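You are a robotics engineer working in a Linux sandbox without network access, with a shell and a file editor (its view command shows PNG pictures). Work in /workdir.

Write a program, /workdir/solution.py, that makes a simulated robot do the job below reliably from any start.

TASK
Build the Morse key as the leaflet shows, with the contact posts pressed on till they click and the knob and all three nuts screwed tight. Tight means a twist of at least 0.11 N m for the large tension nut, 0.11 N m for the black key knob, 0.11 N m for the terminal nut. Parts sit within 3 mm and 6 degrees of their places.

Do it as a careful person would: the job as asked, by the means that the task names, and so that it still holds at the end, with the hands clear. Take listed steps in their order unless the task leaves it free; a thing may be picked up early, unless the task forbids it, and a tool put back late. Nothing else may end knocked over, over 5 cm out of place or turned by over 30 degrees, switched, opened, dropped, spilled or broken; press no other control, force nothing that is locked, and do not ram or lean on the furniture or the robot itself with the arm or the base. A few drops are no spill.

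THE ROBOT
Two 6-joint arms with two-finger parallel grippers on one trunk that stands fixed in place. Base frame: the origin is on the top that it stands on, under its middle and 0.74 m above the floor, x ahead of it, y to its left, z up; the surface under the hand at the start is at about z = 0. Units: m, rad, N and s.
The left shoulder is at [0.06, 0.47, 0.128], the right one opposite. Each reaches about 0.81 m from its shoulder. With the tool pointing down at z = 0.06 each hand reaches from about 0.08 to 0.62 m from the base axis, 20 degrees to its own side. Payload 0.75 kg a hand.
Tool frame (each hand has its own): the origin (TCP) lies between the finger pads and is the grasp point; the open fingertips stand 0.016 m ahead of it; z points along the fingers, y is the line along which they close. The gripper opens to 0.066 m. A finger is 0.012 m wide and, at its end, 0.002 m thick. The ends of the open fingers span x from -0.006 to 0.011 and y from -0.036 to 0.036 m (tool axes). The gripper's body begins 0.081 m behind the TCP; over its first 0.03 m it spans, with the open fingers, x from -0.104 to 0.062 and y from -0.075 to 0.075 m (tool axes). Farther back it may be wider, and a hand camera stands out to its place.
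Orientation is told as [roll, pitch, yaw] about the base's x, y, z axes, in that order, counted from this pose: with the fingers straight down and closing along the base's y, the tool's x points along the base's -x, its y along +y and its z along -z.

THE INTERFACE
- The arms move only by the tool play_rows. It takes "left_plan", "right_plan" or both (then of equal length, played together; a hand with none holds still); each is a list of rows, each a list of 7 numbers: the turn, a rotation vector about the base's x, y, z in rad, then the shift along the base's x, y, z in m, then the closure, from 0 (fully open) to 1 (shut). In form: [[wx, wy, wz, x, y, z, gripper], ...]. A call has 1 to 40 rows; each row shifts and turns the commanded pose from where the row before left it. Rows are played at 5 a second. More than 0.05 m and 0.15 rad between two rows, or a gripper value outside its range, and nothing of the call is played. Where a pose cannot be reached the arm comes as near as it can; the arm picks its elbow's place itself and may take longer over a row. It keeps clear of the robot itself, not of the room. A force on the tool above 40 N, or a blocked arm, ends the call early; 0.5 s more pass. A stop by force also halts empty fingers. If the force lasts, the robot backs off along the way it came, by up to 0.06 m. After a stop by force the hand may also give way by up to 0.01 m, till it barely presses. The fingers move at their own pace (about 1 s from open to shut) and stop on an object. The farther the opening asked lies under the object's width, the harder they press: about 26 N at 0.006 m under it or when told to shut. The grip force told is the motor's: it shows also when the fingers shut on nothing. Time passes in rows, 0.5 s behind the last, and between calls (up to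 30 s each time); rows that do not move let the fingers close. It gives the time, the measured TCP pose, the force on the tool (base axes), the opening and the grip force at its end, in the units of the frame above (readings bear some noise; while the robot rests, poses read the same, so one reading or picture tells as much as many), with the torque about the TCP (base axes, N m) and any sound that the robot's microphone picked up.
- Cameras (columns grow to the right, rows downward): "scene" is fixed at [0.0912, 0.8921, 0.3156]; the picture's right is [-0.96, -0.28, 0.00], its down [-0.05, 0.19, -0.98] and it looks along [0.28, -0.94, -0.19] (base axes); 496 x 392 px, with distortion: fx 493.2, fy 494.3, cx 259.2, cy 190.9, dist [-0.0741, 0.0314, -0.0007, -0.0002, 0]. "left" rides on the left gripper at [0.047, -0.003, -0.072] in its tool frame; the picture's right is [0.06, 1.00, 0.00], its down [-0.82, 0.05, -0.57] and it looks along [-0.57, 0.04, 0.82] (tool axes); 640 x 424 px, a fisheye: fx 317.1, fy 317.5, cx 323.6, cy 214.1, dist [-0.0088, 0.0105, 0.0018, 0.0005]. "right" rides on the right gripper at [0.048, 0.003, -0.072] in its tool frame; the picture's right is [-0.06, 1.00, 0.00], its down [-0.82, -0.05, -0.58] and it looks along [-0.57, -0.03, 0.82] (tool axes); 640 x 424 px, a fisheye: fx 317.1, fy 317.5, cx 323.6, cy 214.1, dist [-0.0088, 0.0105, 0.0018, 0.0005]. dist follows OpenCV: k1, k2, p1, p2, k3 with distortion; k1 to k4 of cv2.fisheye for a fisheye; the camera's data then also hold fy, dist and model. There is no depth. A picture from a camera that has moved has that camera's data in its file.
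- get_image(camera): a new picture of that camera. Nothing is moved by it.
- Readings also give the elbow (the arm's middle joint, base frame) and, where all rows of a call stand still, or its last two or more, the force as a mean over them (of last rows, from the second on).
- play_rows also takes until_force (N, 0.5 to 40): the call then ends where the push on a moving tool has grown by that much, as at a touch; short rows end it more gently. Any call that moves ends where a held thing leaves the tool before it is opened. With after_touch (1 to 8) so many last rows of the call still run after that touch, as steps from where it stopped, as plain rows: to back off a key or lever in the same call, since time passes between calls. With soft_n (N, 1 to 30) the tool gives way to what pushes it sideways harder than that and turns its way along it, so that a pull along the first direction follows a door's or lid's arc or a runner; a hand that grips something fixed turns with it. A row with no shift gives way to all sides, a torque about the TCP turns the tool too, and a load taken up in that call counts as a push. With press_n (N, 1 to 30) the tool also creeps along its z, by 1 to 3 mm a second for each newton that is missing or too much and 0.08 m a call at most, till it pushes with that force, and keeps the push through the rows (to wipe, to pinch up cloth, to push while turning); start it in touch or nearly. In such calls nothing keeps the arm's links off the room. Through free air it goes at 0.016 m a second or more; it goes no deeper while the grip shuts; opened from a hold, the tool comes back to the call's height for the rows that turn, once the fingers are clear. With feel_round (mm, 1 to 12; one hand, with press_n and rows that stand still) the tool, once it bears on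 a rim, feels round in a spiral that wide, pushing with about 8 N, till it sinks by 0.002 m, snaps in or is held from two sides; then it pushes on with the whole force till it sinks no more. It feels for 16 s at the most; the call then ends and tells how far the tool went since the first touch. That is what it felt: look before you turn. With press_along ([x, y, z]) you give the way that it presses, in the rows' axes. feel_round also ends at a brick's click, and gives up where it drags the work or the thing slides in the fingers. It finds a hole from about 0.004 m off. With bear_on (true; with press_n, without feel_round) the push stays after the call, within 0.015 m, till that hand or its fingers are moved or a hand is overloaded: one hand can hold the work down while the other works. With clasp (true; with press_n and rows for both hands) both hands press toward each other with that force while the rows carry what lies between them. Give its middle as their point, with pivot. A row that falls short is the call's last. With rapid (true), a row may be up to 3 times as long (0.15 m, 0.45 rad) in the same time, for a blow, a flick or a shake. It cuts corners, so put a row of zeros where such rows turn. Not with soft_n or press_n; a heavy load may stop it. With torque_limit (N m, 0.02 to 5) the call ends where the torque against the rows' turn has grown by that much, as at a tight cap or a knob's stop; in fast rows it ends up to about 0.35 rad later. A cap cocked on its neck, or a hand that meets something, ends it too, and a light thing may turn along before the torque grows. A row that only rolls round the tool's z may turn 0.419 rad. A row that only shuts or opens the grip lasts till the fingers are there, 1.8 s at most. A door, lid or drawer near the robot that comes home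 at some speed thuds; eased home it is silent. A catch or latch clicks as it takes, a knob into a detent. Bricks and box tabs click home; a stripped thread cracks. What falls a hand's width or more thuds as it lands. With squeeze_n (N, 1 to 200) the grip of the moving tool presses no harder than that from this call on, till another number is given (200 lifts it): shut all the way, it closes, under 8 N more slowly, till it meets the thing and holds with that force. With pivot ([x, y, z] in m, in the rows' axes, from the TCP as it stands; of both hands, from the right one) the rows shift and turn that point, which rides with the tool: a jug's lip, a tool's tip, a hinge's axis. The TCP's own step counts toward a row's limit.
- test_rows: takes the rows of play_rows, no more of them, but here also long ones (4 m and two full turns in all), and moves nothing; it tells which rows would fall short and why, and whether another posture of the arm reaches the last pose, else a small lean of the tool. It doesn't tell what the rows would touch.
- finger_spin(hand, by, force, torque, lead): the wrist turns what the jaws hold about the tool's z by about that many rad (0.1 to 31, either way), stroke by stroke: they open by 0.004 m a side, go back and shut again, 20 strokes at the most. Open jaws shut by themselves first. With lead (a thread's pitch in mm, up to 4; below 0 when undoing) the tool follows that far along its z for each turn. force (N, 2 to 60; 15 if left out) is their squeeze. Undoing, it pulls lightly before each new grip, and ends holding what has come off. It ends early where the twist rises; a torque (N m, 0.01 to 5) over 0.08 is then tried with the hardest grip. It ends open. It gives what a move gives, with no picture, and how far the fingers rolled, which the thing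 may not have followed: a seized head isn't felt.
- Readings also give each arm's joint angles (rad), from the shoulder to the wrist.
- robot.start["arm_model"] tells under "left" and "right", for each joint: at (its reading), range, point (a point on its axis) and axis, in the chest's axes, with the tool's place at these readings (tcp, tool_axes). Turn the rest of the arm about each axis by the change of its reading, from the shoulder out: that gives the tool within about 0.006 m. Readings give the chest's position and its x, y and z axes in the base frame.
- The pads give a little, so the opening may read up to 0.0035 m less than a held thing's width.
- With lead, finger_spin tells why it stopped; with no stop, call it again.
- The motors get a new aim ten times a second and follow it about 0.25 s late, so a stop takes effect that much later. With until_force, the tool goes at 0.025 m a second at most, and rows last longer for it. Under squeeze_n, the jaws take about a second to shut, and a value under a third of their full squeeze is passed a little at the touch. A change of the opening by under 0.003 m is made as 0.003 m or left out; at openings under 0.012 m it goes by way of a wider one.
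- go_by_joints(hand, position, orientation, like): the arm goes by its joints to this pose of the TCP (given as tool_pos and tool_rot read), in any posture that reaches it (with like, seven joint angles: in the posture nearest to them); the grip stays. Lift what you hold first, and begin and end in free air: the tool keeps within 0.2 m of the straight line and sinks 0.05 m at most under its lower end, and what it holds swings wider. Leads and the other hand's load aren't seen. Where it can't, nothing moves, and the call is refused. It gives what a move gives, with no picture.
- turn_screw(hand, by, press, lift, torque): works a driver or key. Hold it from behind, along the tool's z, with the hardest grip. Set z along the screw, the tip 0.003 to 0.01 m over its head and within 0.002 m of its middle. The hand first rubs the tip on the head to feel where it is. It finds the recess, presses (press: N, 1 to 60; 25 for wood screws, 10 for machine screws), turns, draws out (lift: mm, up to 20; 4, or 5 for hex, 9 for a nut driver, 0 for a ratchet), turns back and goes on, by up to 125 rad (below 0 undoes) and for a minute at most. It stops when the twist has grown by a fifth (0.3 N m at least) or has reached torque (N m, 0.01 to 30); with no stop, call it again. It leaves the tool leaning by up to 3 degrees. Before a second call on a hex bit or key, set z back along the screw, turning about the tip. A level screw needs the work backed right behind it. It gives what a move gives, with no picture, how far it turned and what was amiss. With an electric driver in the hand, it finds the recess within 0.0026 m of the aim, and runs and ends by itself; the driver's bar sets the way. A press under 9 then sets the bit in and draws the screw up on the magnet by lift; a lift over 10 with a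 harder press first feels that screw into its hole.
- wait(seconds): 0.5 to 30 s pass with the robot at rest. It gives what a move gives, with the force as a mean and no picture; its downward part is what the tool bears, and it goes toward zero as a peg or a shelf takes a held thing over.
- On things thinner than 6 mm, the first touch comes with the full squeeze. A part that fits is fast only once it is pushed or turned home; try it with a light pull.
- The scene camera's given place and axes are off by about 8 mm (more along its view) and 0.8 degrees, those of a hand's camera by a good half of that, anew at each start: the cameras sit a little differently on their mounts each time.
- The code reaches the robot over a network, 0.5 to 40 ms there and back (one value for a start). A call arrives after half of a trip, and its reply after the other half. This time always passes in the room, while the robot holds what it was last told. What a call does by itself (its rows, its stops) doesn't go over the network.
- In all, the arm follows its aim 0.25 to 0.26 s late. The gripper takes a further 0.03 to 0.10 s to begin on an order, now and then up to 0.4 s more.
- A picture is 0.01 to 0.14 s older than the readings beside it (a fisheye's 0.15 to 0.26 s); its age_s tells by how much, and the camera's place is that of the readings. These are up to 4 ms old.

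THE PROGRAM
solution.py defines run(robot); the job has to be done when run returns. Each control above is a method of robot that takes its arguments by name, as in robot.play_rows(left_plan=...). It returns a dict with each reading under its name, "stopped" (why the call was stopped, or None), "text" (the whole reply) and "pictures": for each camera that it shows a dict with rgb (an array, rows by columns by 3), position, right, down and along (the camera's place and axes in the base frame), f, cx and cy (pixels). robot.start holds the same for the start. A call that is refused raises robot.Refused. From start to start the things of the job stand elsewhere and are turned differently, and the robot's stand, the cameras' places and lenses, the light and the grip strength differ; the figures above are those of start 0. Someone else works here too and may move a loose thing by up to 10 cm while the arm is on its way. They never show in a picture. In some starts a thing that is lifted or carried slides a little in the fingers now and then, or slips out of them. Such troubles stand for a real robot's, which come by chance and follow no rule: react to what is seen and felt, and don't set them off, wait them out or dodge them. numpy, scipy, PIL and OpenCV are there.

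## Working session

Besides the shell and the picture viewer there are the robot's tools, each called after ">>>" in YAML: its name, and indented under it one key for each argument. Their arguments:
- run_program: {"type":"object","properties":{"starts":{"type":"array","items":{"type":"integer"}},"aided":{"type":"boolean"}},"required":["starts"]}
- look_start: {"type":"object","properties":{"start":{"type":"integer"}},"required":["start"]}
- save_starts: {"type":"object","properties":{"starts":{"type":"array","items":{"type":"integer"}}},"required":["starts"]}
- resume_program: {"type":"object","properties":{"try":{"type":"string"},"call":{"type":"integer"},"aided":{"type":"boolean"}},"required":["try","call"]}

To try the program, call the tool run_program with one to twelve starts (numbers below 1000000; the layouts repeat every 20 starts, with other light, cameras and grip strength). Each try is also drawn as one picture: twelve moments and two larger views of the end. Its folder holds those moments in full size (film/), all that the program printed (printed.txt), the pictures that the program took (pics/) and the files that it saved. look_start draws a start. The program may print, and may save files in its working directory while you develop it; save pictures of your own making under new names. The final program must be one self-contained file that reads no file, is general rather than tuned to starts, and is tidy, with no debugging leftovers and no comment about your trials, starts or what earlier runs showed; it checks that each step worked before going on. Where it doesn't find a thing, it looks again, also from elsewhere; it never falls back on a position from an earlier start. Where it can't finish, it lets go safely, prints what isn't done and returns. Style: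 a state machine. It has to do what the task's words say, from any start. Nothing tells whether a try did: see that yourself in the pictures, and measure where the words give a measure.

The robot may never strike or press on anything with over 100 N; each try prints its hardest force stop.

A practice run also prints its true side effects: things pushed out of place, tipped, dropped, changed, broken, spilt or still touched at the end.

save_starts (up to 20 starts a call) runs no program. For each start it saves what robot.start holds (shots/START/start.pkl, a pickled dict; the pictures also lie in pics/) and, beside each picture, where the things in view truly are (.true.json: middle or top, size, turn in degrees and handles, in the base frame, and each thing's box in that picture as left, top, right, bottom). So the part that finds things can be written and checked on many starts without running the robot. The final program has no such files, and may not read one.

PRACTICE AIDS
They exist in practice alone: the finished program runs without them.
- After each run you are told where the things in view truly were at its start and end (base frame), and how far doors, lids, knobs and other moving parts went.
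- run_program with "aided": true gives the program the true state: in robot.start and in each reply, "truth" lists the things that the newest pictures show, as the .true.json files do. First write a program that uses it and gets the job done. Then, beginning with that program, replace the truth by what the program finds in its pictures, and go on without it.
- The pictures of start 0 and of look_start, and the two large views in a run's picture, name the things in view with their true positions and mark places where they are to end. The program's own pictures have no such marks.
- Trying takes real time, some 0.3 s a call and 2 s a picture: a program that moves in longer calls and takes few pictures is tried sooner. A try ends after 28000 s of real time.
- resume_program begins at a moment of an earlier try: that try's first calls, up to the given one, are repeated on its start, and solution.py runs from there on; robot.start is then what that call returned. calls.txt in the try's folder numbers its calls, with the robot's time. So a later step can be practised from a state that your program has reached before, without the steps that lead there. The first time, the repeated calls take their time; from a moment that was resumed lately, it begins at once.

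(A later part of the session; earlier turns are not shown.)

```bash
cd /workdir && cat src/l_job.py
```

```text
# --------------------------------------------------------------------------
# The job
# --------------------------------------------------------------------------

SIDES = {"left": 1, "right": -1}
OVERVIEWS = [(0.27, 0.22, 0.28), (0.22, 0.18, 0.34), (0.33, 0.2, 0.24)]
# Where each hand surveys its half of the board: x, y, yaw and the fingers' opening.
SURVEY = [(-0.13, 0.17, 0, OPEN), (-0.01, 0.17, 0, 0.04), (0.11, 0.17, 0, OPEN),
          (0, 0.07, -1.57, 0.02), (0, 0.19, -1.57, OPEN), (0, 0.31, -1.57, OPEN)]
SURVEY_SHIFTS = [(0, 0, 0.15), (0.02, 0.05, 0.13), (-0.05, -0.04, 0.17)]
MOST_SETBACKS, MOST_PASSES = 12, 14
PITCH, STROKE, PIECE, FREE_MARGIN = 0.8 * MM, 2.8, 0.41, 7.0
FINGERTIPS = np.array([3.2, 0, 16]) * MM
ON_SEAT = np.array([1.5 * DEG, 1.5 * DEG, 2 * DEG, 0.7 * MM, 0.7 * MM, 1.5 * MM])
ON_THREAD = np.array([0.5 * DEG, 0.5 * DEG, 0.5 * DEG, MM, MM, 0.3 * MM])
TIGHT, SEATED = 0.11, 0.06


class State(enum.Enum):
    (LOCATE, SURVEY, CHOOSE, INSPECT, PLAN, PICK, CARRY, SET_DOWN, INSERT, PRESS, SCREW, TIGHTEN, CHECK,
     FINISH, GIVE_UP, END) = range(16)


class Job:
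    """The state machine: each state is a method that returns the next state."""

    def __init__(self, robot):
        self.robot, self.calibration = robot, Calibration()
        self.hands = [Hand(robot, side, self.calibration) for side in SIDES]
        self.bench = Bench(self.calibration)
        self.random = np.random.default_rng(0)
        self.state, self.done, self.surveys = State.LOCATE, 0, 0
        self.hand = self.spot = self.move = self.held = self.trouble = None
        self.overviews, self.height = [], 0.0
        self.begin_step()

    def advance(self):
        self.state = getattr(self, self.state.name.lower())()

    def begin_step(self):
        self.setbacks = self.passes = self.misses = self.slips = 0
        self.turned, self.free_twists, self.twists = 0.0, [], []

    @property
    def step(self):
        return STEPS[self.done]

    @property
    def kind(self):
        return self.step.kind

    def wanted(self):
        return [step.kind for step in STEPS[self.done:]]

    def goal(self):
        """Where the part in hand is to go."""
        return self.bench.seat(self.step) @ self.move.goal if self.move.purpose == FIT else self.move.goal

    def planner(self):
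        return Planner(self.hands, self.bench.terrain(self.spot), self.kind, self.bench.seat(self.step), self.step.rise)

    def setback(self, trouble, state):
        self.trouble, self.setbacks = trouble, self.setbacks + 1
        return state if self.setbacks <= MOST_SETBACKS else State.GIVE_UP

    def park(self, hand):
        place = self.calibration.robot() @ pose((0.27, SIDES[hand.side] * 0.42, 0.2), tool_axes())
        if norm(hand.tool[:3, 3] - place[:3, 3]) > 0.03:
            travel(hand, place, self.bench.terrain())

    def use(self, hand):
        """Work with this hand from now on; the other gets out of the way."""
        if hand is not self.hand:
            self.park(self.hands[1 - self.hands.index(hand)])
        self.hand = hand
        return hand

    def look_at(self, centre, wish, distance, hands):
        terrain = self.bench.terrain()
        hand, tool = outlook(hands, terrain, centre, wish, distance, self.hand)
        self.use(hand).aim_gap(OPEN)
        travel(hand, tool, terrain)
        return self.bench.study(hand.picture())

    def look_at_held(self):
        """Measure the part in the fingers and its seat from one picture; tells whether the part was made out."""
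        view = self.hand.picture()
        support, held = self.hand.fit_held(view, self.kind, self.held)
        if support > 0.33:
            self.held = held
        self.bench.study(view, [(self.kind.shape, self.hand.tool @ self.held)])
        if self.step.on_lever and self.move.purpose == FIT:
            self.bench.follow_lever(view, [(self.kind.shape, self.hand.tool @ self.held)])
        return support > 0.33

    def let_go(self, clearance=0.0):
        """Open the fingers and draw them back over the part and over what it sits on."""
        self.hand.relax()
        self.hand.grip(self.kind.width + NARROW)
        self.hand.back_off(max(0.025, clearance))
        self.held = None

    def lose_part(self):
        self.held = None
        self.hand.back_off(0.03)
        return self.setback(f"the {self.kind.name} slipped from the fingers", State.SURVEY)

    # ---- Finding things

    def locate(self):
        """Find the board from high above, and each camera's place on its hand."""
        x, y, z = OVERVIEWS[self.setbacks % len(OVERVIEWS)]
        self.calibration.begin((0, 0, 0))
        for hand in sorted(self.hands, key=lambda hand: SIDES[hand.side] * hand.told[1, 3]):
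            travel(hand, pose((x, SIDES[hand.side] * y, z), tool_axes()), Terrain([]))
        self.overviews = [hand.picture() for hand in self.hands]
        for hand, view in zip(self.hands, self.overviews):
            hand.fit_mount([view])
            view.camera = hand.tool @ hand.mount
            hand.mask_fingers(view)
        self.calibration.begin(locate_board(self.overviews))
        if not all([register(view) for view in self.overviews]):
            return self.setback("the board was not found", State.LOCATE)
        self.bench.furnish()
        return State.SURVEY

    def survey(self):
        """Look over the whole table and take stock of the loose parts."""
        dx, dy, height = SURVEY_SHIFTS[self.surveys % len(SURVEY_SHIFTS)]
        terrain, views = self.bench.terrain(), list(self.overviews)
        for hand in sorted(self.hands, key=lambda hand: hand is not self.hand):
            side = SIDES[self.use(hand).side]
            for x, y, yaw, gap in SURVEY:
                hand.aim_gap(gap)
                travel(hand, pose((x + dx, side * (y + dy), height), tool_axes(side * yaw)), terrain)
                views.append(hand.picture())
            if self.overviews:
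                hand.fit_mount([view for view in views if view.hand is hand], (12, 6, 3))
        for view in views:
            view.hand.mask_fingers(view)
        for view in views * (2 if self.overviews else 1):
            register(view, self.bench.mounted())
        if self.overviews:
            self.bench.leaflet = find_leaflet(views)
        for view in views:
            self.bench.paint(view)
        self.bench.take_stock(views, set(self.wanted()))
        self.surveys, self.overviews = self.surveys + 1, []
        return State.CHOOSE

    def choose(self):
        if self.done == len(STEPS):
            return State.FINISH
        found = [spot for spot in self.bench.assign(self.wanted()) if spot and spot.kind is self.kind]
        self.spot = max(found, key=lambda spot: (spot.inspected, spot.fits[self.kind][0]), default=None)
        if self.spot is None:
            return self.setback(f"the {self.kind.name} was not found", State.SURVEY)
        return State.PLAN if self.spot.inspected else State.INSPECT

    def inspect(self):
        """Make sure what the chosen thing is and how it lies, from close by and from two sides."""
        spot, views = self.spot, []
        distance = 0.056 + 0.8 * max(0, self.kind.radius - 0.02)
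        for way in (1, -1):
            wish = way * heading(spot.direction + (math.pi / 2 if self.kind is LEVER else 0)) + 1.1 * Z
            views.append(self.look_at(spot.centre, wish, distance, [self.hand] if views else self.hands))
        if not self.bench.review(spot, views, set(self.wanted())):
            self.bench.spots.remove(spot)
        return State.CHOOSE

    # ---- Moving a part

    def plan(self):
        self.passes += 1
        self.move = self.planner().plan(self.spot.pose, lambda shape: self.random.exponential(0.7 * self.setbacks, shape[1:]))
        if self.move.hand is None or self.passes > MOST_PASSES:
            self.trouble = f"no way was found to bring the {self.kind.name} to its place"
            return State.GIVE_UP
        return State.PICK

    def pick(self):
        move, kind = self.move, self.kind
        hand = self.use(move.hand)
        hand.aim_gap(kind.width + move.gap)
        travel(hand, backed_off(move.part @ move.hold, 0.03), self.bench.terrain())
        score, part = confirm(self.bench.study(hand.picture()), kind, move.part)
        if score < LEAST_SCORE:
            self.spot.inspected = False
            return self.setback(f"the {kind.name} was not where it had been seen", State.CHOOSE)
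        grasp = part @ move.hold
        hand.drive(hand.line(backed_off(grasp, 0.004), 0.009))
        hand.settle(grasp, PADS, across=0.7 * MM, height=0.7 * MM, tilt=1.2 * DEG)
        hand.grip(0)
        if not hand.holds(kind):
            hand.grip(kind.width + move.gap)
            hand.back_off(0.03)
            self.spot.inspected = False
            return self.setback(f"the {kind.name} could not be gripped", State.CHOOSE)
        self.held = between_fingers(kind, inverse(hand.tool) @ part)
        self.bench.spots.remove(self.spot)
        hand.back_off(0.015)
        return State.CARRY

    def carry(self):
        """Bring the part over its goal; if it sits otherwise in the fingers than planned, plan anew."""
        hand, move = self.hand, self.move
        over = 0.012 + self.step.rise * (move.purpose == FIT)
        if hand.holds(self.kind):
            travel(hand, shifted(self.goal() @ inverse(self.held), Z * over), self.bench.terrain(), apply(self.held, self.kind.points))
        if not hand.holds(self.kind):
            return self.lose_part()
        seen = self.look_at_held()
        change = step_between(pose(PADS), self.held @ move.hold @ pose(PADS))
        if (not seen and move.purpose == FIT) or norm(change[:3]) > 7 * DEG or norm(change[3:]) > 0.004:
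            self.move = self.planner().plan_on(move._replace(hold=inverse(self.held)), seen)
            if self.move.hand is None:
                self.move = move._replace(hold=inverse(self.held), goal=move.part, purpose=LAY)
            return State.CARRY
        return State.INSERT if move.purpose == FIT else State.SET_DOWN

    def set_down(self):
        hand, goal = self.hand, self.goal()
        tool = goal @ inverse(self.held)
        hand.drive(hand.line(shifted(tool, Z * 0.004), 0.005))
        hand.settle(shifted(tool, Z * 0.003), PADS, across=2 * MM, height=1.5 * MM, tilt=1.2 * DEG, tries=3)
        hand.lower(shifted(tool, -Z * MM), 0.002, 0.002)
        part = hand.tool @ self.held
        self.let_go()
        goal = shifted(goal, np.r_[(part - goal)[:2, 3], BOARD_TOP - apply(goal, self.kind.shape.corners)[:, 2].min()])
        self.bench.spots.append(Spot.of_part(self.kind, goal))
        self.bench.spots[-1].inspected = self.move.purpose == STAND
        return State.CHOOSE

    # ---- Fitting a part

    def insert(self):
        """Set the part's hole over the pin's tip, enter it, and lower the part to its seat or to the thread."""
        hand, step = self.hand, self.step
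        aside = heading(2.4 * self.misses) * MM * (self.misses > 1)
        tool_at = lambda height: shifted(self.goal() @ inverse(self.held), aside + Z * height)
        hand.drive(hand.line(tool_at(step.rise + 0.004), 0.005))
        hand.settle(tool_at(step.rise + 0.003), self.held[:3, 3], across=MM, height=1.5 * MM, tries=3)
        self.look_at_held()
        hand.settle(tool_at(step.rise + 0.0025), self.held[:3, 3], height=1.2 * MM)
        hand.clicked = False
        hand.lower(tool_at(step.rise - 0.004), 0.002, 0.002)
        entered = hand.above(tool_at(step.rise)) < -2 * MM
        if entered:
            hand.lower(tool_at(step.thread - 0.5 * MM), 0.006)
        self.calibration.doubt_base()
        if not hand.holds(self.kind):
            return self.lose_part()
        if not entered:
            self.misses += 1
            hand.drive(hand.line(tool_at(step.rise + 0.008), 0.005))
            self.look_at_held()
            return self.setback(f"the {self.kind.name} did not go onto its pin", State.INSERT)
        if self.kind is POST:
            return State.PRESS
        if step.thread:
            self.height = step.thread + max(0, hand.above(tool_at(step.thread)))
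            hand.relax()
            hand.grip(self.kind.width + 0.009)
            self.held = None
            return State.SCREW
        self.let_go(step.rise - self.kind.heights[0] + 0.016)
        return State.CHECK

    def press(self):
        """Press a post home: first as it is held, then with the shut fingertips on its top."""
        hand = self.hand
        if self.held is not None:
            self.bear_down(self.goal() @ inverse(self.held), 0.012)
            self.let_go()
        else:
            hand.grip(0)
            self.bench.study(hand.picture())
            top = shifted(hand.tool, apply(self.goal(), Z * POST.height) - apply(hand.tool, FINGERTIPS))
            hand.drive(hand.line(shifted(top, Z * 0.007), 0.006))
            hand.settle(shifted(top, Z * 0.005), FINGERTIPS, height=1.5 * MM)
            hand.lower(top, pace=0.002)
            self.bear_down(top, 0.021)
            hand.relax()
            hand.back_off(0.025)
        self.calibration.doubt_base()
        return State.CHECK if hand.clicked else self.setback("the contact post did not click", State.PRESS)

    def bear_down(self, home, most):
        """Push ever harder and then stir a little, till the post clicks or the fingers slide off."""
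        stir = np.diff([0 * X] + [0.003 * heading(k * math.pi / 3) for k in range(7)] + [0 * X], axis=0)
        for shift in [-Z * 0.003] * round(most / 0.003) + list(stir):
            if not (self.hand.clicked or self.hand.stopped or self.hand.above(home) < -0.003):
                self.hand.push(shift)

    def take_hold(self, roll, forward):
        """Grip the threaded part with the wrist's last joint at roll and its axis on the part's, or by forward behind it."""
        hand, kind = self.hand, self.kind
        hand.roll(roll - hand.q[5])
        view = self.bench.study(hand.picture())
        if self.step.on_lever:
            self.bench.follow_lever(view, [(kind.shape, shifted(self.goal(), Z * self.height))])
        expected = shifted(self.goal(), Z * self.height)
        part, _, support = fit_part([view], kind, expected, ON_THREAD, (10, 5, 3), self.bench.mounted())
        grip = apply(part if support > 0.35 else expected, Z * kind.heights[0])
        pads = np.array([forward, 0, PADS[2] - 0.5 * MM])
        hand.settle(upright_tool(hand, grip, roll) @ pose(-pads), pads, across=0.6 * MM, tilt=1.2 * DEG)
        hand.grip(0)
        self.calibration.doubt_base()
        return hand.holds(kind)

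    def release(self):
        self.hand.grip(self.kind.width + 0.009)
        self.hand.relax()

    def screw(self):
        """One stroke: at one go where the thread surely runs free, else in pieces, feeling for the seat."""
        hand, thread = self.hand, 2 * math.pi * self.step.thread / PITCH
        if self.turned > 2 * thread + 4 * math.pi:
            self.trouble = f"the {self.kind.name} did not come to its seat"
            return State.GIVE_UP
        if not self.take_hold(-STROKE, 0.7 * MM):
            self.release()
            return self.setback(f"the {self.kind.name} could not be gripped for screwing", State.SCREW)
        if self.turned < 2 * math.pi or self.height > self.step.thread + MM:
            hand.lower(shifted(hand.tool, -Z * (0.002 + max(0, self.height - self.step.thread))))
        seated = False
        while hand.q[5] < STROKE - 0.1 and not seated and hand.holds(self.kind):
            by = min(STROKE - hand.q[5], max(PIECE, thread - FREE_MARGIN - self.turned))
            hand.roll(by)
            self.turned += by
            seated = len(self.free_twists) > 1 and hand.twist - np.median(self.free_twists) > SEATED
            if not seated:
                self.free_twists.append(hand.twist)
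        self.height = max(0.0, self.step.thread - PITCH * self.turned / (2 * math.pi))
        self.release()
        return State.TIGHTEN if seated else State.SCREW

    def tighten(self):
        """One short, brisk stroke with a fresh grip, till the twist has surely been enough."""
        hand = self.hand
        if self.take_hold(min(hand.q[5], STROKE - PIECE), 2.5 * MM):
            hand.roll(PIECE)
            self.turned += PIECE
            self.twists.append(hand.twist - np.median(self.free_twists))
        self.release()
        self.slips += 1
        lately = np.mean(self.twists[-3:]) if self.twists else 0.0
        if len(self.twists) > 1 and lately < SEATED:
            self.slips, self.twists = 0, []
            return State.SCREW
        if (len(self.twists) > 1 and lately > TIGHT + 0.08) or (len(self.twists) > 4 and lately > TIGHT - 0.02):
            hand.back_off(0.025)
            return State.CHECK
        self.trouble = f"the {self.kind.name} could not be made tight"
        return State.TIGHTEN if self.slips < 10 else State.GIVE_UP

    def check(self):
        """See from the side that the part sits on its seat."""
        kind, seat = self.kind, self.goal()
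        across = unit(np.cross(Z, seat[:3, 0])) if kind is LEVER else unit((self.hand.tool @ self.hand.mount - seat)[:3, 3] * (1, 1, 0))
        view = self.look_at(apply(seat, kind.middle), across + Z, 0.06 + 0.5 * kind.radius, [self.hand])
        if self.step.on_lever:
            self.bench.follow_lever(view, [(kind.shape, seat)])
        seat = self.goal()
        trials = [fit_part([view], kind, shifted(seat, Z * height), ON_SEAT, (7, 3), self.bench.mounted())
                  for height in np.arange(0, self.step.rise + 0.003, 0.003)]
        part, _, support = max(trials, key=lambda trial: trial[2] + 0.08 * (trial is trials[0]))
        if support < 0.3:
            return self.setback(f"the {kind.name} was not seen on its seat", State.SURVEY)
        if part[2, 3] - seat[2, 3] > 0.0025:
            self.trouble = f"the {kind.name} does not sit down on its seat"
            return State.GIVE_UP
        self.bench.fitted.append((kind, inverse(self.calibration.base()) @ (part if kind is LEVER else seat)))
        self.done += 1
        self.begin_step()
        return State.CHOOSE

    # ---- Ending

    def finish(self):
        self.park(self.hand)
        print("The Morse key is built.")
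        return State.END

    def give_up(self):
        """Put down what is held, draw the hands away and tell what is left."""
        print(f"Not done: {', '.join(kind.name for kind in self.wanted())} ({self.trouble}).")
        if self.hand is not None:
            self.hand.back_off(0.03)
            self.park(self.hand)
        return State.END


def run(robot):
    job = Job(robot)
    while job.state is not State.END:
        job.advance()
```

```bash
cd /workdir && cat src/f_hand.py src/e_kit.py src/d_arm.py
```

```text
# --------------------------------------------------------------------------
# Where the hands truly are: a filter over the arms' errors, fed by pictures of the kit
# --------------------------------------------------------------------------

ROBOT_PLACE, BASE_PLACE = slice(0, 3), slice(3, 6)
OFFSETS, SHIFT, BENDS, TIP, LOCAL = slice(0, 6), slice(6, 9), slice(9, 11), slice(11, 14), slice(14, 20)
LOCAL_SPREAD = np.r_[[0.18 * DEG] * 3, [0.6 * MM] * 3]
ARM_SPREAD = np.r_[np.array([1.0, 1.2, 1.5, 2.0, 2.5, 2.5]) * DEG, [1.5 * MM] * 3, 0.001, 0.004, [MM] * 3, LOCAL_SPREAD]
BASE_SPREAD = np.array([2.5 * MM, 2.5 * MM, 1.5 * DEG])
LOCAL_RANGE = 0.6


class Calibration:
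    """The places of robot and base in the board's frame, and each arm's joint offsets, bending, fingertip and local error."""

    def __init__(self):
        self.own = {"left": 6 + np.arange(20), "right": 26 + np.arange(20)}
        self.seen_at = {"left": np.zeros(6), "right": np.zeros(6)}
        self.begin((0, 0, 0))

    def begin(self, board):
        """Start afresh from the board's rough place in the robot's frame."""
        self.numbers = np.r_[inverse(flat_pose(board))[:2, 3], -board[2], np.zeros(3 + 2 * len(ARM_SPREAD))]
        self.cover = np.diag(np.square(np.r_[25 * MM, 25 * MM, 3 * DEG, BASE_SPREAD, ARM_SPREAD, ARM_SPREAD]))

    def robot(self):
        return flat_pose(self.numbers[ROBOT_PLACE])

    def base(self):
        return flat_pose(self.numbers[BASE_PLACE])

    def doubt_base(self):
        """Base and board stand loose, so any touch may have shifted them."""
        self.cover[:6, :6] += np.diag(np.r_[BASE_SPREAD / 6, BASE_SPREAD] ** 2)

    def nearness(self, hand, q):
        return math.exp(-norm(q - self.seen_at[hand.side]) / LOCAL_RANGE)

    def true_angles(self, hand, q):
        own = self.numbers[self.own[hand.side]]
        true = q + own[OFFSETS]
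        true[..., 1:3] += own[BENDS] * hand.arm.loads(q)
        return true

    def tool(self, hand, q):
        own = self.numbers[self.own[hand.side]]
        T = self.robot() @ shifted(hand.arm.forward(self.true_angles(hand, q))[0], own[SHIFT]) @ pose(own[TIP])
        return moved(T, own[LOCAL] * self.nearness(hand, q))

    def rough_angles(self, hand, T):
        """The joint readings for one pose or many, leaving the local error aside."""
        own = self.numbers[self.own[hand.side]]
        true = hand.arm.backward(shifted(inverse(self.robot()) @ T @ pose(-own[TIP]), -own[SHIFT]))
        return 2 * true - self.true_angles(hand, true)

    def angles(self, hand, T):
        """The joint readings at which the tool truly has this pose."""
        local = self.numbers[self.own[hand.side]][LOCAL] * self.nearness(hand, self.rough_angles(hand, T))
        return self.rough_angles(hand, moved(T, -local))

    def expect(self, hand, q):
        """Carry the local error over to this posture; return how tool and base depend on all numbers."""
        own = self.own[hand.side]
        keep = np.ones(len(self.numbers))
        keep[own[LOCAL]] = share = self.nearness(hand, q)
        self.numbers *= keep
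        self.cover *= np.outer(keep, keep)
        self.cover[own[LOCAL], own[LOCAL]] += (1.02 - share ** 2) * LOCAL_SPREAD ** 2
        self.seen_at[hand.side] = q
        R = self.robot()[:3, :3]
        T, J = hand.arm.forward(self.true_angles(hand, q))
        J = np.vstack([R @ J[:3], R @ J[3:]])
        H = np.zeros((9, len(self.numbers)))
        H[3:5, :2], H[:6, 2], H[6:, BASE_PLACE] = np.eye(2), np.r_[Z, np.cross(Z, R @ T[:3, 3])], np.eye(3)
        shifts = np.eye(6)[:, 3:] @ R
        H[:6, own] = np.c_[J, shifts, J[:, 1:3] * hand.arm.loads(q), shifts @ T[:3, :3], np.eye(6)]
        return H

    def learn(self, H, step, cover):
        """Take in that tool and base lay by step from where they were expected, known to within cover."""
        expected = H @ self.cover @ H.T
        gain = self.cover @ H.T @ np.linalg.inv(expected)
        self.numbers += gain @ step
        self.cover -= gain @ (expected - cover) @ gain.T
        self.cover = (self.cover + self.cover.T) / 2


# --------------------------------------------------------------------------
# A hand: moving it in spite of its joints' friction, and its camera
# --------------------------------------------------------------------------

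OPEN = 0.066
ROW_TURN, ROW_ROLL, ROW_SHIFT, MOST_ROWS = 0.145, 0.41, 0.045, 40
JITTER = np.array([1, 2, 2, 1.8, 3, 3]) * 1e-3
PADS = np.array([1.5, 0, 13]) * MM
HELD_SPREAD = np.r_[np.array([1.5, 4, 1.5]) * DEG, np.array([2, 0.7, 1.2]) * MM]
JOINT_CHOICES = [np.flatnonzero([n >> j & 1 for j in range(6)]) for n in range(64)]


def backed_off(tool, by):
    """The tool drawn back as nearly upward as it can go while the fingers slide past what lies between them."""
    closing = tool[..., :3, 1]
    return shifted(tool, by * unit(Z - closing * closing[..., 2:]))


class Hand:
    def __init__(self, robot, side, calibration):
        self.robot, self.side, self.calibration = robot, side, calibration
        self.arm = Arm(robot.start, side)
        self.slack = np.zeros(6)
        self.closure, self.white, self.clicked = 0.0, None, False
        self.read(robot.start)
        self.mount = inverse(self.told) @ View(robot.start["pictures"][side]).told

    def read(self, reply):
        self.stopped = reply.get("stopped")
        self.clicked |= bool(re.search("heard:.*(click|snap)", reply.get("text", "")))
        get = lambda name: reply[f"{self.side}_{name}"]
        self.told = pose(get("tool_pos"), Rotation.from_euler("xyz", get("tool_rot")).as_matrix() @ TOOL_DOWN)
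        self.gap, self.twist = get("finger_gap"), -np.array(get("torque")) @ self.told[:3, 2]
        coarse = self.arm.angles(get("joint angles"))
        T, J = self.arm.forward(coarse)
        weighted = J.T * np.array([1, 1, 1, 60, 60, 60])
        self.q = coarse + np.linalg.solve(weighted @ J + 0.3 * np.eye(6), weighted @ step_between(T, self.told))

    @property
    def tool(self):
        return self.calibration.tool(self, self.q)

    def angles(self, T):
        return self.calibration.angles(self, T)

    def play(self, aims):
        """Play the rows between successive aims of the joints."""
        poses = [self.arm.forward(aim)[0] for aim in aims]
        rows = []
        for a, b in zip(poses, poses[1:]):
            step = step_between(a, b)
            rolling = norm(np.cross(step[:3], a[:3, 2])) < 1e-6 and norm(step[3:]) < 1e-6
            count = math.ceil(max(norm(step[:3]) / (ROW_ROLL if rolling else ROW_TURN), norm(step[3:]) / ROW_SHIFT, 1e-9))
            rows += [[float(x) for x in step / count] + [self.closure]] * count
        for first in range(0, len(rows), MOST_ROWS):
            self.read(self.robot.play_rows(**{f"{self.side}_plan": rows[first:first + MOST_ROWS]}))
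            if self.stopped:
                break

    def drive(self, path, rest=1, take_up=1.0, touching=False):
        """Follow a path of joint readings; a moving joint's aim leads by its friction, an idle one's is centred.

        Where the tool is touching, what it falls short by is kept in mind as a push. Tells whether it ran to the end.
        """
        began = last = self.q
        aims = [last + self.arm.sag(last) + self.slack]
        for q in path:
            slack = take_up * np.clip((q - last) / 3e-4, -1, 1) * self.arm.play(q)
            aims.append(q + self.arm.sag(q) + slack)
            last = q
        self.play(aims + [aims[-1]] * rest)
        self.slack = slack + last - self.q
        if self.stopped:
            self.slack = -self.arm.sag(self.q)
        elif not touching:
            play, way = self.arm.play(self.q), np.sign(self.q - began)
            if len(path) > 1:
                way = np.where(way == np.sign(last - path[-2]), way, 0)
            trust = np.clip(np.abs(self.q - began) / JITTER / 4 - 0.2, 0, 0.8) * np.abs(way)
            self.slack = (1 - trust) * np.clip(self.slack, -play, play) + trust * way * play
        return not self.stopped

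    def strain(self, tools):
        """How awkward each of these tool poses is for the arm; infinite where it cannot take it."""
        q = self.calibration.rough_angles(self, tools)
        possible = ((q > LOWEST_ANGLES) & (q < HIGHEST_ANGLES)).all(-1) & (self.calibration.true_angles(self, q)[..., 2] > 0.49)
        excess = np.stack([(0.9 - q[..., 2]) / 0.4, (0.7 - q[..., 4]) / 0.35, (q[..., 4] - 1.8) / 0.25,
                           np.abs(q[..., 3]) / 1.6, np.abs(q[..., 5]) / 5])
        return np.where(possible, np.square(excess.clip(0)).sum(0), np.inf)

    def correction(self, goal, point, tolerance):
        """The small joint step toward a pose that least suffers from friction, and the error it is to mend."""
        T = self.tool
        arm = T[:3, :3] @ point
        error = np.r_[step_between(T, goal)[:3], apply(goal, point) - apply(T, point)] / tolerance
        R = self.calibration.robot()[:3, :3]
        J = self.arm.forward(self.calibration.true_angles(self, self.q))[1]
        J = np.vstack([R @ J[:3], R @ J[3:] - skew(arm) @ R @ J[:3]]) / tolerance[:, None]
        play, best = self.arm.play(self.q), (np.inf, None)
        for joints in JOINT_CHOICES:
            step = np.zeros(6)
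            step[joints] = np.linalg.solve(J[:, joints].T @ J[:, joints] + 50 * np.eye(len(joints)), J[:, joints].T @ error)
            doubt = (0.8 * JITTER + 0.08 * np.abs(np.sign(step) * play - self.slack)) * (step != 0)
            cost = np.square(J @ step - error).sum() + np.square(J * doubt).sum()
            if cost < best[0] and (len(joints) or np.abs(error).max() < 1):
                best = (cost, step)
        return best[1], error

    def settle(self, goal, point=(0, 0, 0.012), across=0.5 * MM, height=1.0 * MM, tilt=0.8 * DEG, tries=7):
        """Bring a point that rides with the tool onto its place in the goal pose."""
        tolerance = np.array([tilt, tilt, tilt, across, across, height])
        for _ in range(tries):
            step, error = self.correction(goal, np.array(point), tolerance)
            if np.abs(error).max() < 1:
                return True
            self.drive([self.q + (0.7 if np.abs(error).max() < 3 else 1) * step], take_up=0.9)
        return False

    def line(self, goal, pace=0.02):
        """Joint readings along the straight way to a pose."""
        start = self.tool
        step = step_between(start, goal)
        count = math.ceil(max(norm(step[3:]) / pace, norm(step[:3]) / (3 * pace), 1e-9))
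        return [self.angles(moved(start, step * (k + 1) / count)) for k in range(count)]

    def above(self, goal):
        return self.tool[2, 3] - goal[2, 3]

    def offset(self, change, pieces=1):
        """Change the joints' aims by so much, whatever push they hold already."""
        aims = self.q + self.arm.sag(self.q) + self.slack + np.linspace(0 * change, change, pieces + 1)
        self.play(aims)
        self.slack = (self.q if self.stopped else aims[-1]) - self.q - self.arm.sag(self.q)

    def push(self, shift):
        self.offset(self.angles(shifted(self.tool, shift)) - self.angles(self.tool))

    def roll(self, by):
        self.offset(np.eye(6)[5] * by, math.ceil(abs(by) / ROW_ROLL + 1e-9))

    def lower(self, goal, push=0.0, pace=0.004):
        """Go straight down to a pose; while the tool is held up, aim up to push beyond it."""
        self.drive(self.line(goal, pace), touching=True)
        for _ in range(round(push / (2 * MM))):
            if not self.stopped and self.above(goal) > MM:
                self.push(-Z * 2 * MM)

    def relax(self):
        self.drive([self.q])

    def back_off(self, by):
        self.drive(self.line(backed_off(self.tool, by), 0.012))

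    def aim_gap(self, gap):
        self.closure = float(np.clip(1 - gap / OPEN, 0, 1))

    def grip(self, gap):
        self.aim_gap(gap)
        self.play([self.q, self.q])

    def holds(self, kind):
        return self.closure == 1 and -0.0045 < self.gap - kind.width < 0.0025

    def finger_poses(self, gap):
        """The fingers' shapes with their poses in the camera's frame."""
        return [(FINGERS[side], inverse(self.mount) @ pose(Y * side * gap / 2)) for side in (-1, 1)]

    def picture(self):
        view = View(self.robot.get_image(camera=self.side)["pictures"][self.side])
        view.camera = self.tool @ self.mount
        view.hand, view.q, view.gap = self, self.q, self.gap
        return view

    def mask_fingers(self, view):
        for shape, local in self.finger_poses(view.gap):
            for solid in shape.solids:
                outline = cv2.convexHull(np.round(view.pixels(apply(local, solid.edges[:, 0]))).astype(np.int32))
                cv2.fillConvexPoly(view.free, outline, 0)
        view.free = cv2.erode(view.free, np.ones((5, 5), np.uint8))

    def fit_mount(self, views, spans=(45, 20, 8, 3)):
        """Find the camera's true place on the hand from the fingers' outlines."""
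        cases = [(view, FINGERS[side], pose(Y * side * view.gap / 2)) for view in views for side in (-1, 1)]
        points = FINGERS[1].edges[:, 0]
        blade = (np.arange(len(points)) < len(FINGERS[1].solids[0].edges)) & (points[:, 2] > -0.045)
        chosen = blade & ((points[:, 0] < 0) | (points[:, 2] > -0.026))
        place = lambda x: [inverse(moved(self.mount, x)) @ finger for _, _, finger in cases]
        probe = lambda poses, span: [Probes(view, shape, local, span, darker_inside, chosen=chosen)
                                     for (view, shape, _), local in zip(cases, poses)]
        step, _, support = adjust(probe, place, np.zeros(6), np.r_[[0.5 * DEG] * 3, [5 * MM] * 3], spans)
        self.mount = moved(self.mount, step)
        return np.concatenate(support).mean()

    def fit_held(self, view, kind, held):
        """The pose of the held part in the tool's frame and the edges' support; it may have slid or swung."""
        pads, camera, fingers = pose(PADS), inverse(self.mount), self.finger_poses(view.gap)
        moved_by = lambda x: moved(pads, x) @ inverse(pads) @ held
        probe = lambda poses, span: [Probes(view, kind.shape, poses[0], span, any_contrast, fingers)]
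        best = (-1.0, held)
        for swing, slide in [(0, 0), (0, 4), (15, 0), (-15, 0), (15, 4), (-15, 4), (32, 2), (-32, 2)]:
            start = np.r_[Y * swing * DEG, slide * MM * (Z @ self.tool[:3, :3]) * (-1, 0, -1)]
            step, _, support = adjust(probe, lambda x: [camera @ moved_by(x)], start, HELD_SPREAD, (14, 8, 4))
            score = support[0].sum() / (len(support[0]) + 3) - 0.04 * bool(swing or slide)
            best = max(best, (score, moved_by(step)), key=lambda option: option[0])
            if best[0] > 0.58:
                break
        return best
# --------------------------------------------------------------------------
# The kit. Its frame lies on the table under the base's middle, x toward the terminals.
# --------------------------------------------------------------------------

BOARD_HALF = np.array([0.140, 0.300])
BOARD_TOP = 0.010
BASE_HALF = np.array([0.078, 0.052])
BASE_TOP = 0.0284
FRONT_PIN, REAR_PIN, ROD = (-42.3, 0), (50.5, 0), (-14.1, 0)
CRADLE_PINS = (14.1, -23.2), (14.1, 23.2)
LINE, EARTH = (58.5, -38.2), (58.5, 38.2)
LEVER_STUD, LEVER_HOLE, LEVER_AXLE = -62.3, -6.6, 21.5


def pin(at, low, top):
    return lathe([(2.4, low), (2.4, top - 2), (1.1, top)], at + (0,), count=18)


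def rectangle(x, y, z):
    return [(-x, -y, z), (x, -y, z), (x, y, z), (-x, y, z)]


def cradle_shape():
    solids = block(-10, 10, -30, 30, 0, 7)
    for y0, y1 in ((-15.1, -7.1), (7.1, 15.1)):
        solids += block(-10, 10, y0, y1, 7, 22.2)
        for (x0, x1), (a, b) in (((-10, -3.3), (-8.15, -5.5)), ((3.3, 10), (5.5, 8.15))):
            solids += block(x0, x1, y0, y1, 22.2, 30.75)
            solids.append(Solid([(x0, y0, 30.75), (x1, y0, 30.75), (x1, y1, 30.75), (x0, y1, 30.75)],
                                [(a, y0, 33), (b, y0, 33), (b, y1, 33), (a, y1, 33)]))
    return Shape(solids, [rim(2.9, (0, y, 7)) for y in (-23.25, 23.25)])


def lever_shape():
    solids = block(-70, 70, -5.9, 5.9, 0, 9.8, 3) + pin((LEVER_STUD, 0), 9.8, 24)
    return Shape(solids + lathe([(2.4, -17), (2.4, 17)], (LEVER_AXLE, 0, 5), Y, 18), [rim(3.5, (LEVER_HOLE, 0, 9.8))])


def turned_shape(profile, lower_hole, upper_hole):
    holes = [rim(r, (0, 0, z), way) for r, z, way in ((lower_hole, 0, -Z), (upper_hole, profile[-1][1], Z)) if r]
    return Shape(lathe(profile), holes)


def nut_shape(radius):
    return turned_shape([(5.7, 0), (5.7, 4.1), (radius, 4.1), (radius, 13)], 3.2, 2.58)


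BOARD = Shape(block(-139.7, 139.7, -299.5, 299.5, 1.0, 10, 6))
BASE = Shape([Solid(rectangle(76.95, 51, 10), rectangle(78.2, 52.2, 25.6), 3),
              Solid(rectangle(78.2, 52.2, 25.6), rectangle(75.5, 49.5, 28.3), 3)])
FITTINGS = Shape(pin(FRONT_PIN, 33.9, 36) + pin(REAR_PIN, 33.9, 36) + pin(ROD, 61, 75.3)
                 + [s for at in CRADLE_PINS for s in pin(at, 36.9, 39)]
                 + [s for at in (LINE, EARTH)
                    for s in pin(at, 37.9, 50.8) + lathe([(7.95, 28.5), (7.95, 29.25)], at + (0,))])
FIXTURES = Shape(block(-45, 45, 290, 298, 10, 24) + block(-45, 45, -298, -290, 10, 24)
                 + block(42, 48, -196, -156, 10, 18) + block(-48, -42, -196, -156, 10, 18)
                 + lathe([(9, 10), (9, 18)], (60, -240, 0)))
LABELS = Shape(block(-137, -123, 221, 294, 10, 10.2))
LEAFLET = Shape([Solid([(0, -210, 0), (60, -210, 0), (60, 210, 0), (0, 210, 0)],
                       [(125, -210, 265), (127, -210, 265), (127, 210, 265), (125, 210, 265)], 8)])
TRUNK = Shape(lathe([(80, 0), (80, 600)], count=12))
GREY, BRASS, RED_PAINT, GREEN_PAINT, BROWN = range(5)


class Kind:
    """A kind of part; its frame lies in its underside, z up as it is fitted.

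    It is gripped across y, where it is so wide, at one of the heights (the best comes first; all in mm).
    Its tone is its blueness and brightness against the board's.
    """

    def __init__(self, name, shape, paint, width, heights, most_lean=18, round_=True, two_way=False, tone=None):
        self.name, self.shape, self.paint, self.tone = name, shape, paint, tone
        self.width, self.heights, self.most_lean = width * MM, np.array(heights) * MM, most_lean * DEG
        self.round, self.two_way = round_, two_way
        self.height = shape.corners[:, 2].max()
        self.radius = np.hypot(*shape.corners[:, :2].T).max()
        self.middle = Z * (self.height / 2 if round_ else self.heights[0])
        self.points = shape.edges[::max(1, len(shape.edges) // 90), 0]


COLLAR = turned_shape([(7.5, 0), (7.5, 9.8)], 2.9, 2.9)
POST = Kind("contact post", turned_shape([(7, 0), (7, 17), (3, 20)], 3.2, 0), GREY, 14, (10, 12.5, 8), 9, tone=(0.16, 0.15))
SPRING = Kind("coil spring", turned_shape([(5.9, 0), (5.9, 20)], 4.3, 4.3), GREY, 12, (11, 14, 8),
              two_way=True, tone=(0.13, -0.2))
CRADLE = Kind("brass bearing cradle", cradle_shape(), BRASS, 30, (19, 22), round_=False)
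RED = Kind("red collar", COLLAR, RED_PAINT, 15, (5.8, 7.3), two_way=True)
GREEN = Kind("green collar", COLLAR, GREEN_PAINT, 15, (5.8, 7.3), two_way=True)
NUT = Kind("terminal nut", nut_shape(8.2), GREY, 16.4, (8.6, 10.3), 7, tone=(0.16, 0.15))
LEVER = Kind("brass key lever", lever_shape(), BRASS, 12, (6, 8), round_=False)
PLATE = Kind("brown finger plate", turned_shape([(20, 0), (20, 4.3)], 2.85, 2.85), BROWN, 40, (2, 4.7), two_way=True)
BUSH = Kind("white bush", turned_shape([(8, 0), (8, 7.8)], 2.85, 2.85), GREY, 16, (5.4, 6.6), two_way=True, tone=(0.09, 0.3))
KNOB = Kind("black key knob", turned_shape([(7.1, 0), (7.1, 11), (13.5, 13.8), (13.5, 22.5), (9.7, 26.3), (1, 28.3)], 3, 0),
            GREY, 27, (18.5, 20.5), 7, tone=(0.17, -0.7))
TENSION_NUT = Kind("large tension nut", nut_shape(10.7), BRASS, 21.4, (8.6, 10.3), 7)
KINDS = [POST, SPRING, CRADLE, RED, GREEN, NUT, LEVER, PLATE, BUSH, KNOB, TENSION_NUT]


class Step:
    """A part's place on the base or on the lever, the tip of what it goes over, and its thread's length (all in mm)."""

    def __init__(self, kind, at, level, tip, thread=0.0, on_lever=False):
        self.kind, self.on_lever = kind, on_lever
        self.place = pose(np.array(at + (level,)) * MM)
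        self.rise, self.thread = (tip - level) * MM, thread * MM


STEPS = [Step(POST, FRONT_PIN, 28.4, 36), Step(POST, REAR_PIN, 28.4, 36),
         Step(SPRING, ROD, 28.4, 75.3), Step(CRADLE, (14.1, 0), 28.4, 39),
         Step(RED, LINE, 30, 50.8), Step(GREEN, EARTH, 30, 50.8),
         Step(NUT, LINE, 40, 50.8, 4.8), Step(NUT, EARTH, 40, 50.8, 4.8),
         Step(LEVER, (-7.4, 0), 48.3, 75.3),
         Step(PLATE, (LEVER_STUD, 0), 9.8, 24, on_lever=True), Step(BUSH, ROD, 58, 75.3),
         Step(TENSION_NUT, ROD, 66, 75.3, 4.8), Step(KNOB, (LEVER_STUD, 0), 14.2, 24, 4.8, on_lever=True)]
# --------------------------------------------------------------------------
# An arm's kinematics
# --------------------------------------------------------------------------

MOVING_JOINTS = [0, 1, 3, 4, 5, 6]
TOOL_IN_WRIST = np.array([[0, 0, 1.0], [0, 1, 0], [-1, 0, 0]])
ELBOW_OFFSET = math.atan2(0.05955, 0.3)
LEAST_BEND = 0.25
LOWEST_ANGLES = np.array([-2.0, -0.7, 0.49, -2.4, 0.35, -2.9])
HIGHEST_ANGLES = np.array([2.0, 1.17, 2.75, 2.4, 2.02, 2.9])


class Arm:
    """Waist, shoulder, elbow and a spherical wrist; the left arm's angles are mirrored onto the right's."""

    def __init__(self, start, side):
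        model = start["arm_model"][side]
        points = np.array(model["point"])
        mirror = math.copysign(1, model["axis"][0][2])
        self.signs = np.array([mirror, 1, 1, mirror, 1, mirror])
        self.shoulder = points[1] + start["chest position"]
        self.upper = norm(points[3] - points[1])
        self.fore = norm(points[5] - points[3])
        self.hand = norm(model["tcp"] - points[5])

    def angles(self, reading):
        return np.array(reading)[MOVING_JOINTS] * self.signs

    def forward(self, q):
        """The tool's pose, and its turn and shift per radian of each joint."""
        waist = about(2, q[0])
        elbow = self.shoulder + self.upper * (waist @ about(1, q[1] + ELBOW_OFFSET))[:, 2]
        forearm = waist @ about(1, q[1] + q[2] - math.pi / 2)
        wrist = elbow + self.fore * forearm[:, 0]
        rolled = forearm @ about(0, q[3])
        hand = rolled @ about(1, q[4]) @ about(0, q[5])
        tcp = wrist + self.hand * hand[:, 0]
        axes = np.array([Z, waist[:, 1], waist[:, 1], forearm[:, 0], rolled[:, 1], hand[:, 0]])
        places = np.array([self.shoulder, self.shoulder, elbow, wrist, wrist, wrist])
        return pose(tcp, hand @ TOOL_IN_WRIST), np.vstack([axes.T, np.cross(axes, tcp - places).T])

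    def backward(self, T):
        """The joint angles, elbow up, for one tool pose or many; what is out of reach is drawn nearer."""
        way = T[..., :3, 3] - self.hand * T[..., :3, 2] - self.shoulder
        level = np.hypot(way[..., 0], way[..., 1])
        span = np.clip(np.hypot(level, way[..., 2]), 0.05, (self.upper + self.fore) * math.cos(LEAST_BEND / 2))
        waist, rise = np.arctan2(way[..., 1], way[..., 0]), np.arctan2(way[..., 2], level)
        upper = rise + np.arccos((self.upper ** 2 + span ** 2 - self.fore ** 2) / (2 * self.upper * span))
        fore = rise - np.arccos((self.fore ** 2 + span ** 2 - self.upper ** 2) / (2 * self.fore * span))
        W = np.swapaxes(about(2, waist) @ about(1, -fore), -1, -2) @ T[..., :3, :3] @ TOOL_IN_WRIST.T
        return np.stack([waist, math.pi / 2 - upper - ELBOW_OFFSET, upper - fore + ELBOW_OFFSET,
                         np.arctan2(W[..., 1, 0], -W[..., 2, 0]), np.arccos(np.clip(W[..., 0, 0], -1, 1)),
                         np.arctan2(W[..., 0, 1], W[..., 0, 2])], -1)

    def loads(self, q):
        """The weight's torque on shoulder and elbow."""
        elbow = 3.65 * np.sin(q[..., 1] + q[..., 2])
        return np.stack([elbow + 6.5 * np.sin(q[..., 1] + ELBOW_OFFSET), elbow], -1)

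    def sag(self, q):
        """How far each joint's aim has to lie from where the joint is to rest."""
        return -np.array([0, 3.3e-3 * self.loads(q)[0], 5e-3, 0, 1.5e-3, 0])

    def play(self, q):
        """How far each joint's aim runs ahead before friction lets the joint follow."""
        return np.array([3.5, 10 + 1.3 * self.loads(q)[0], 7.5, 3, 5.5, 3.5]) * 1e-3
```

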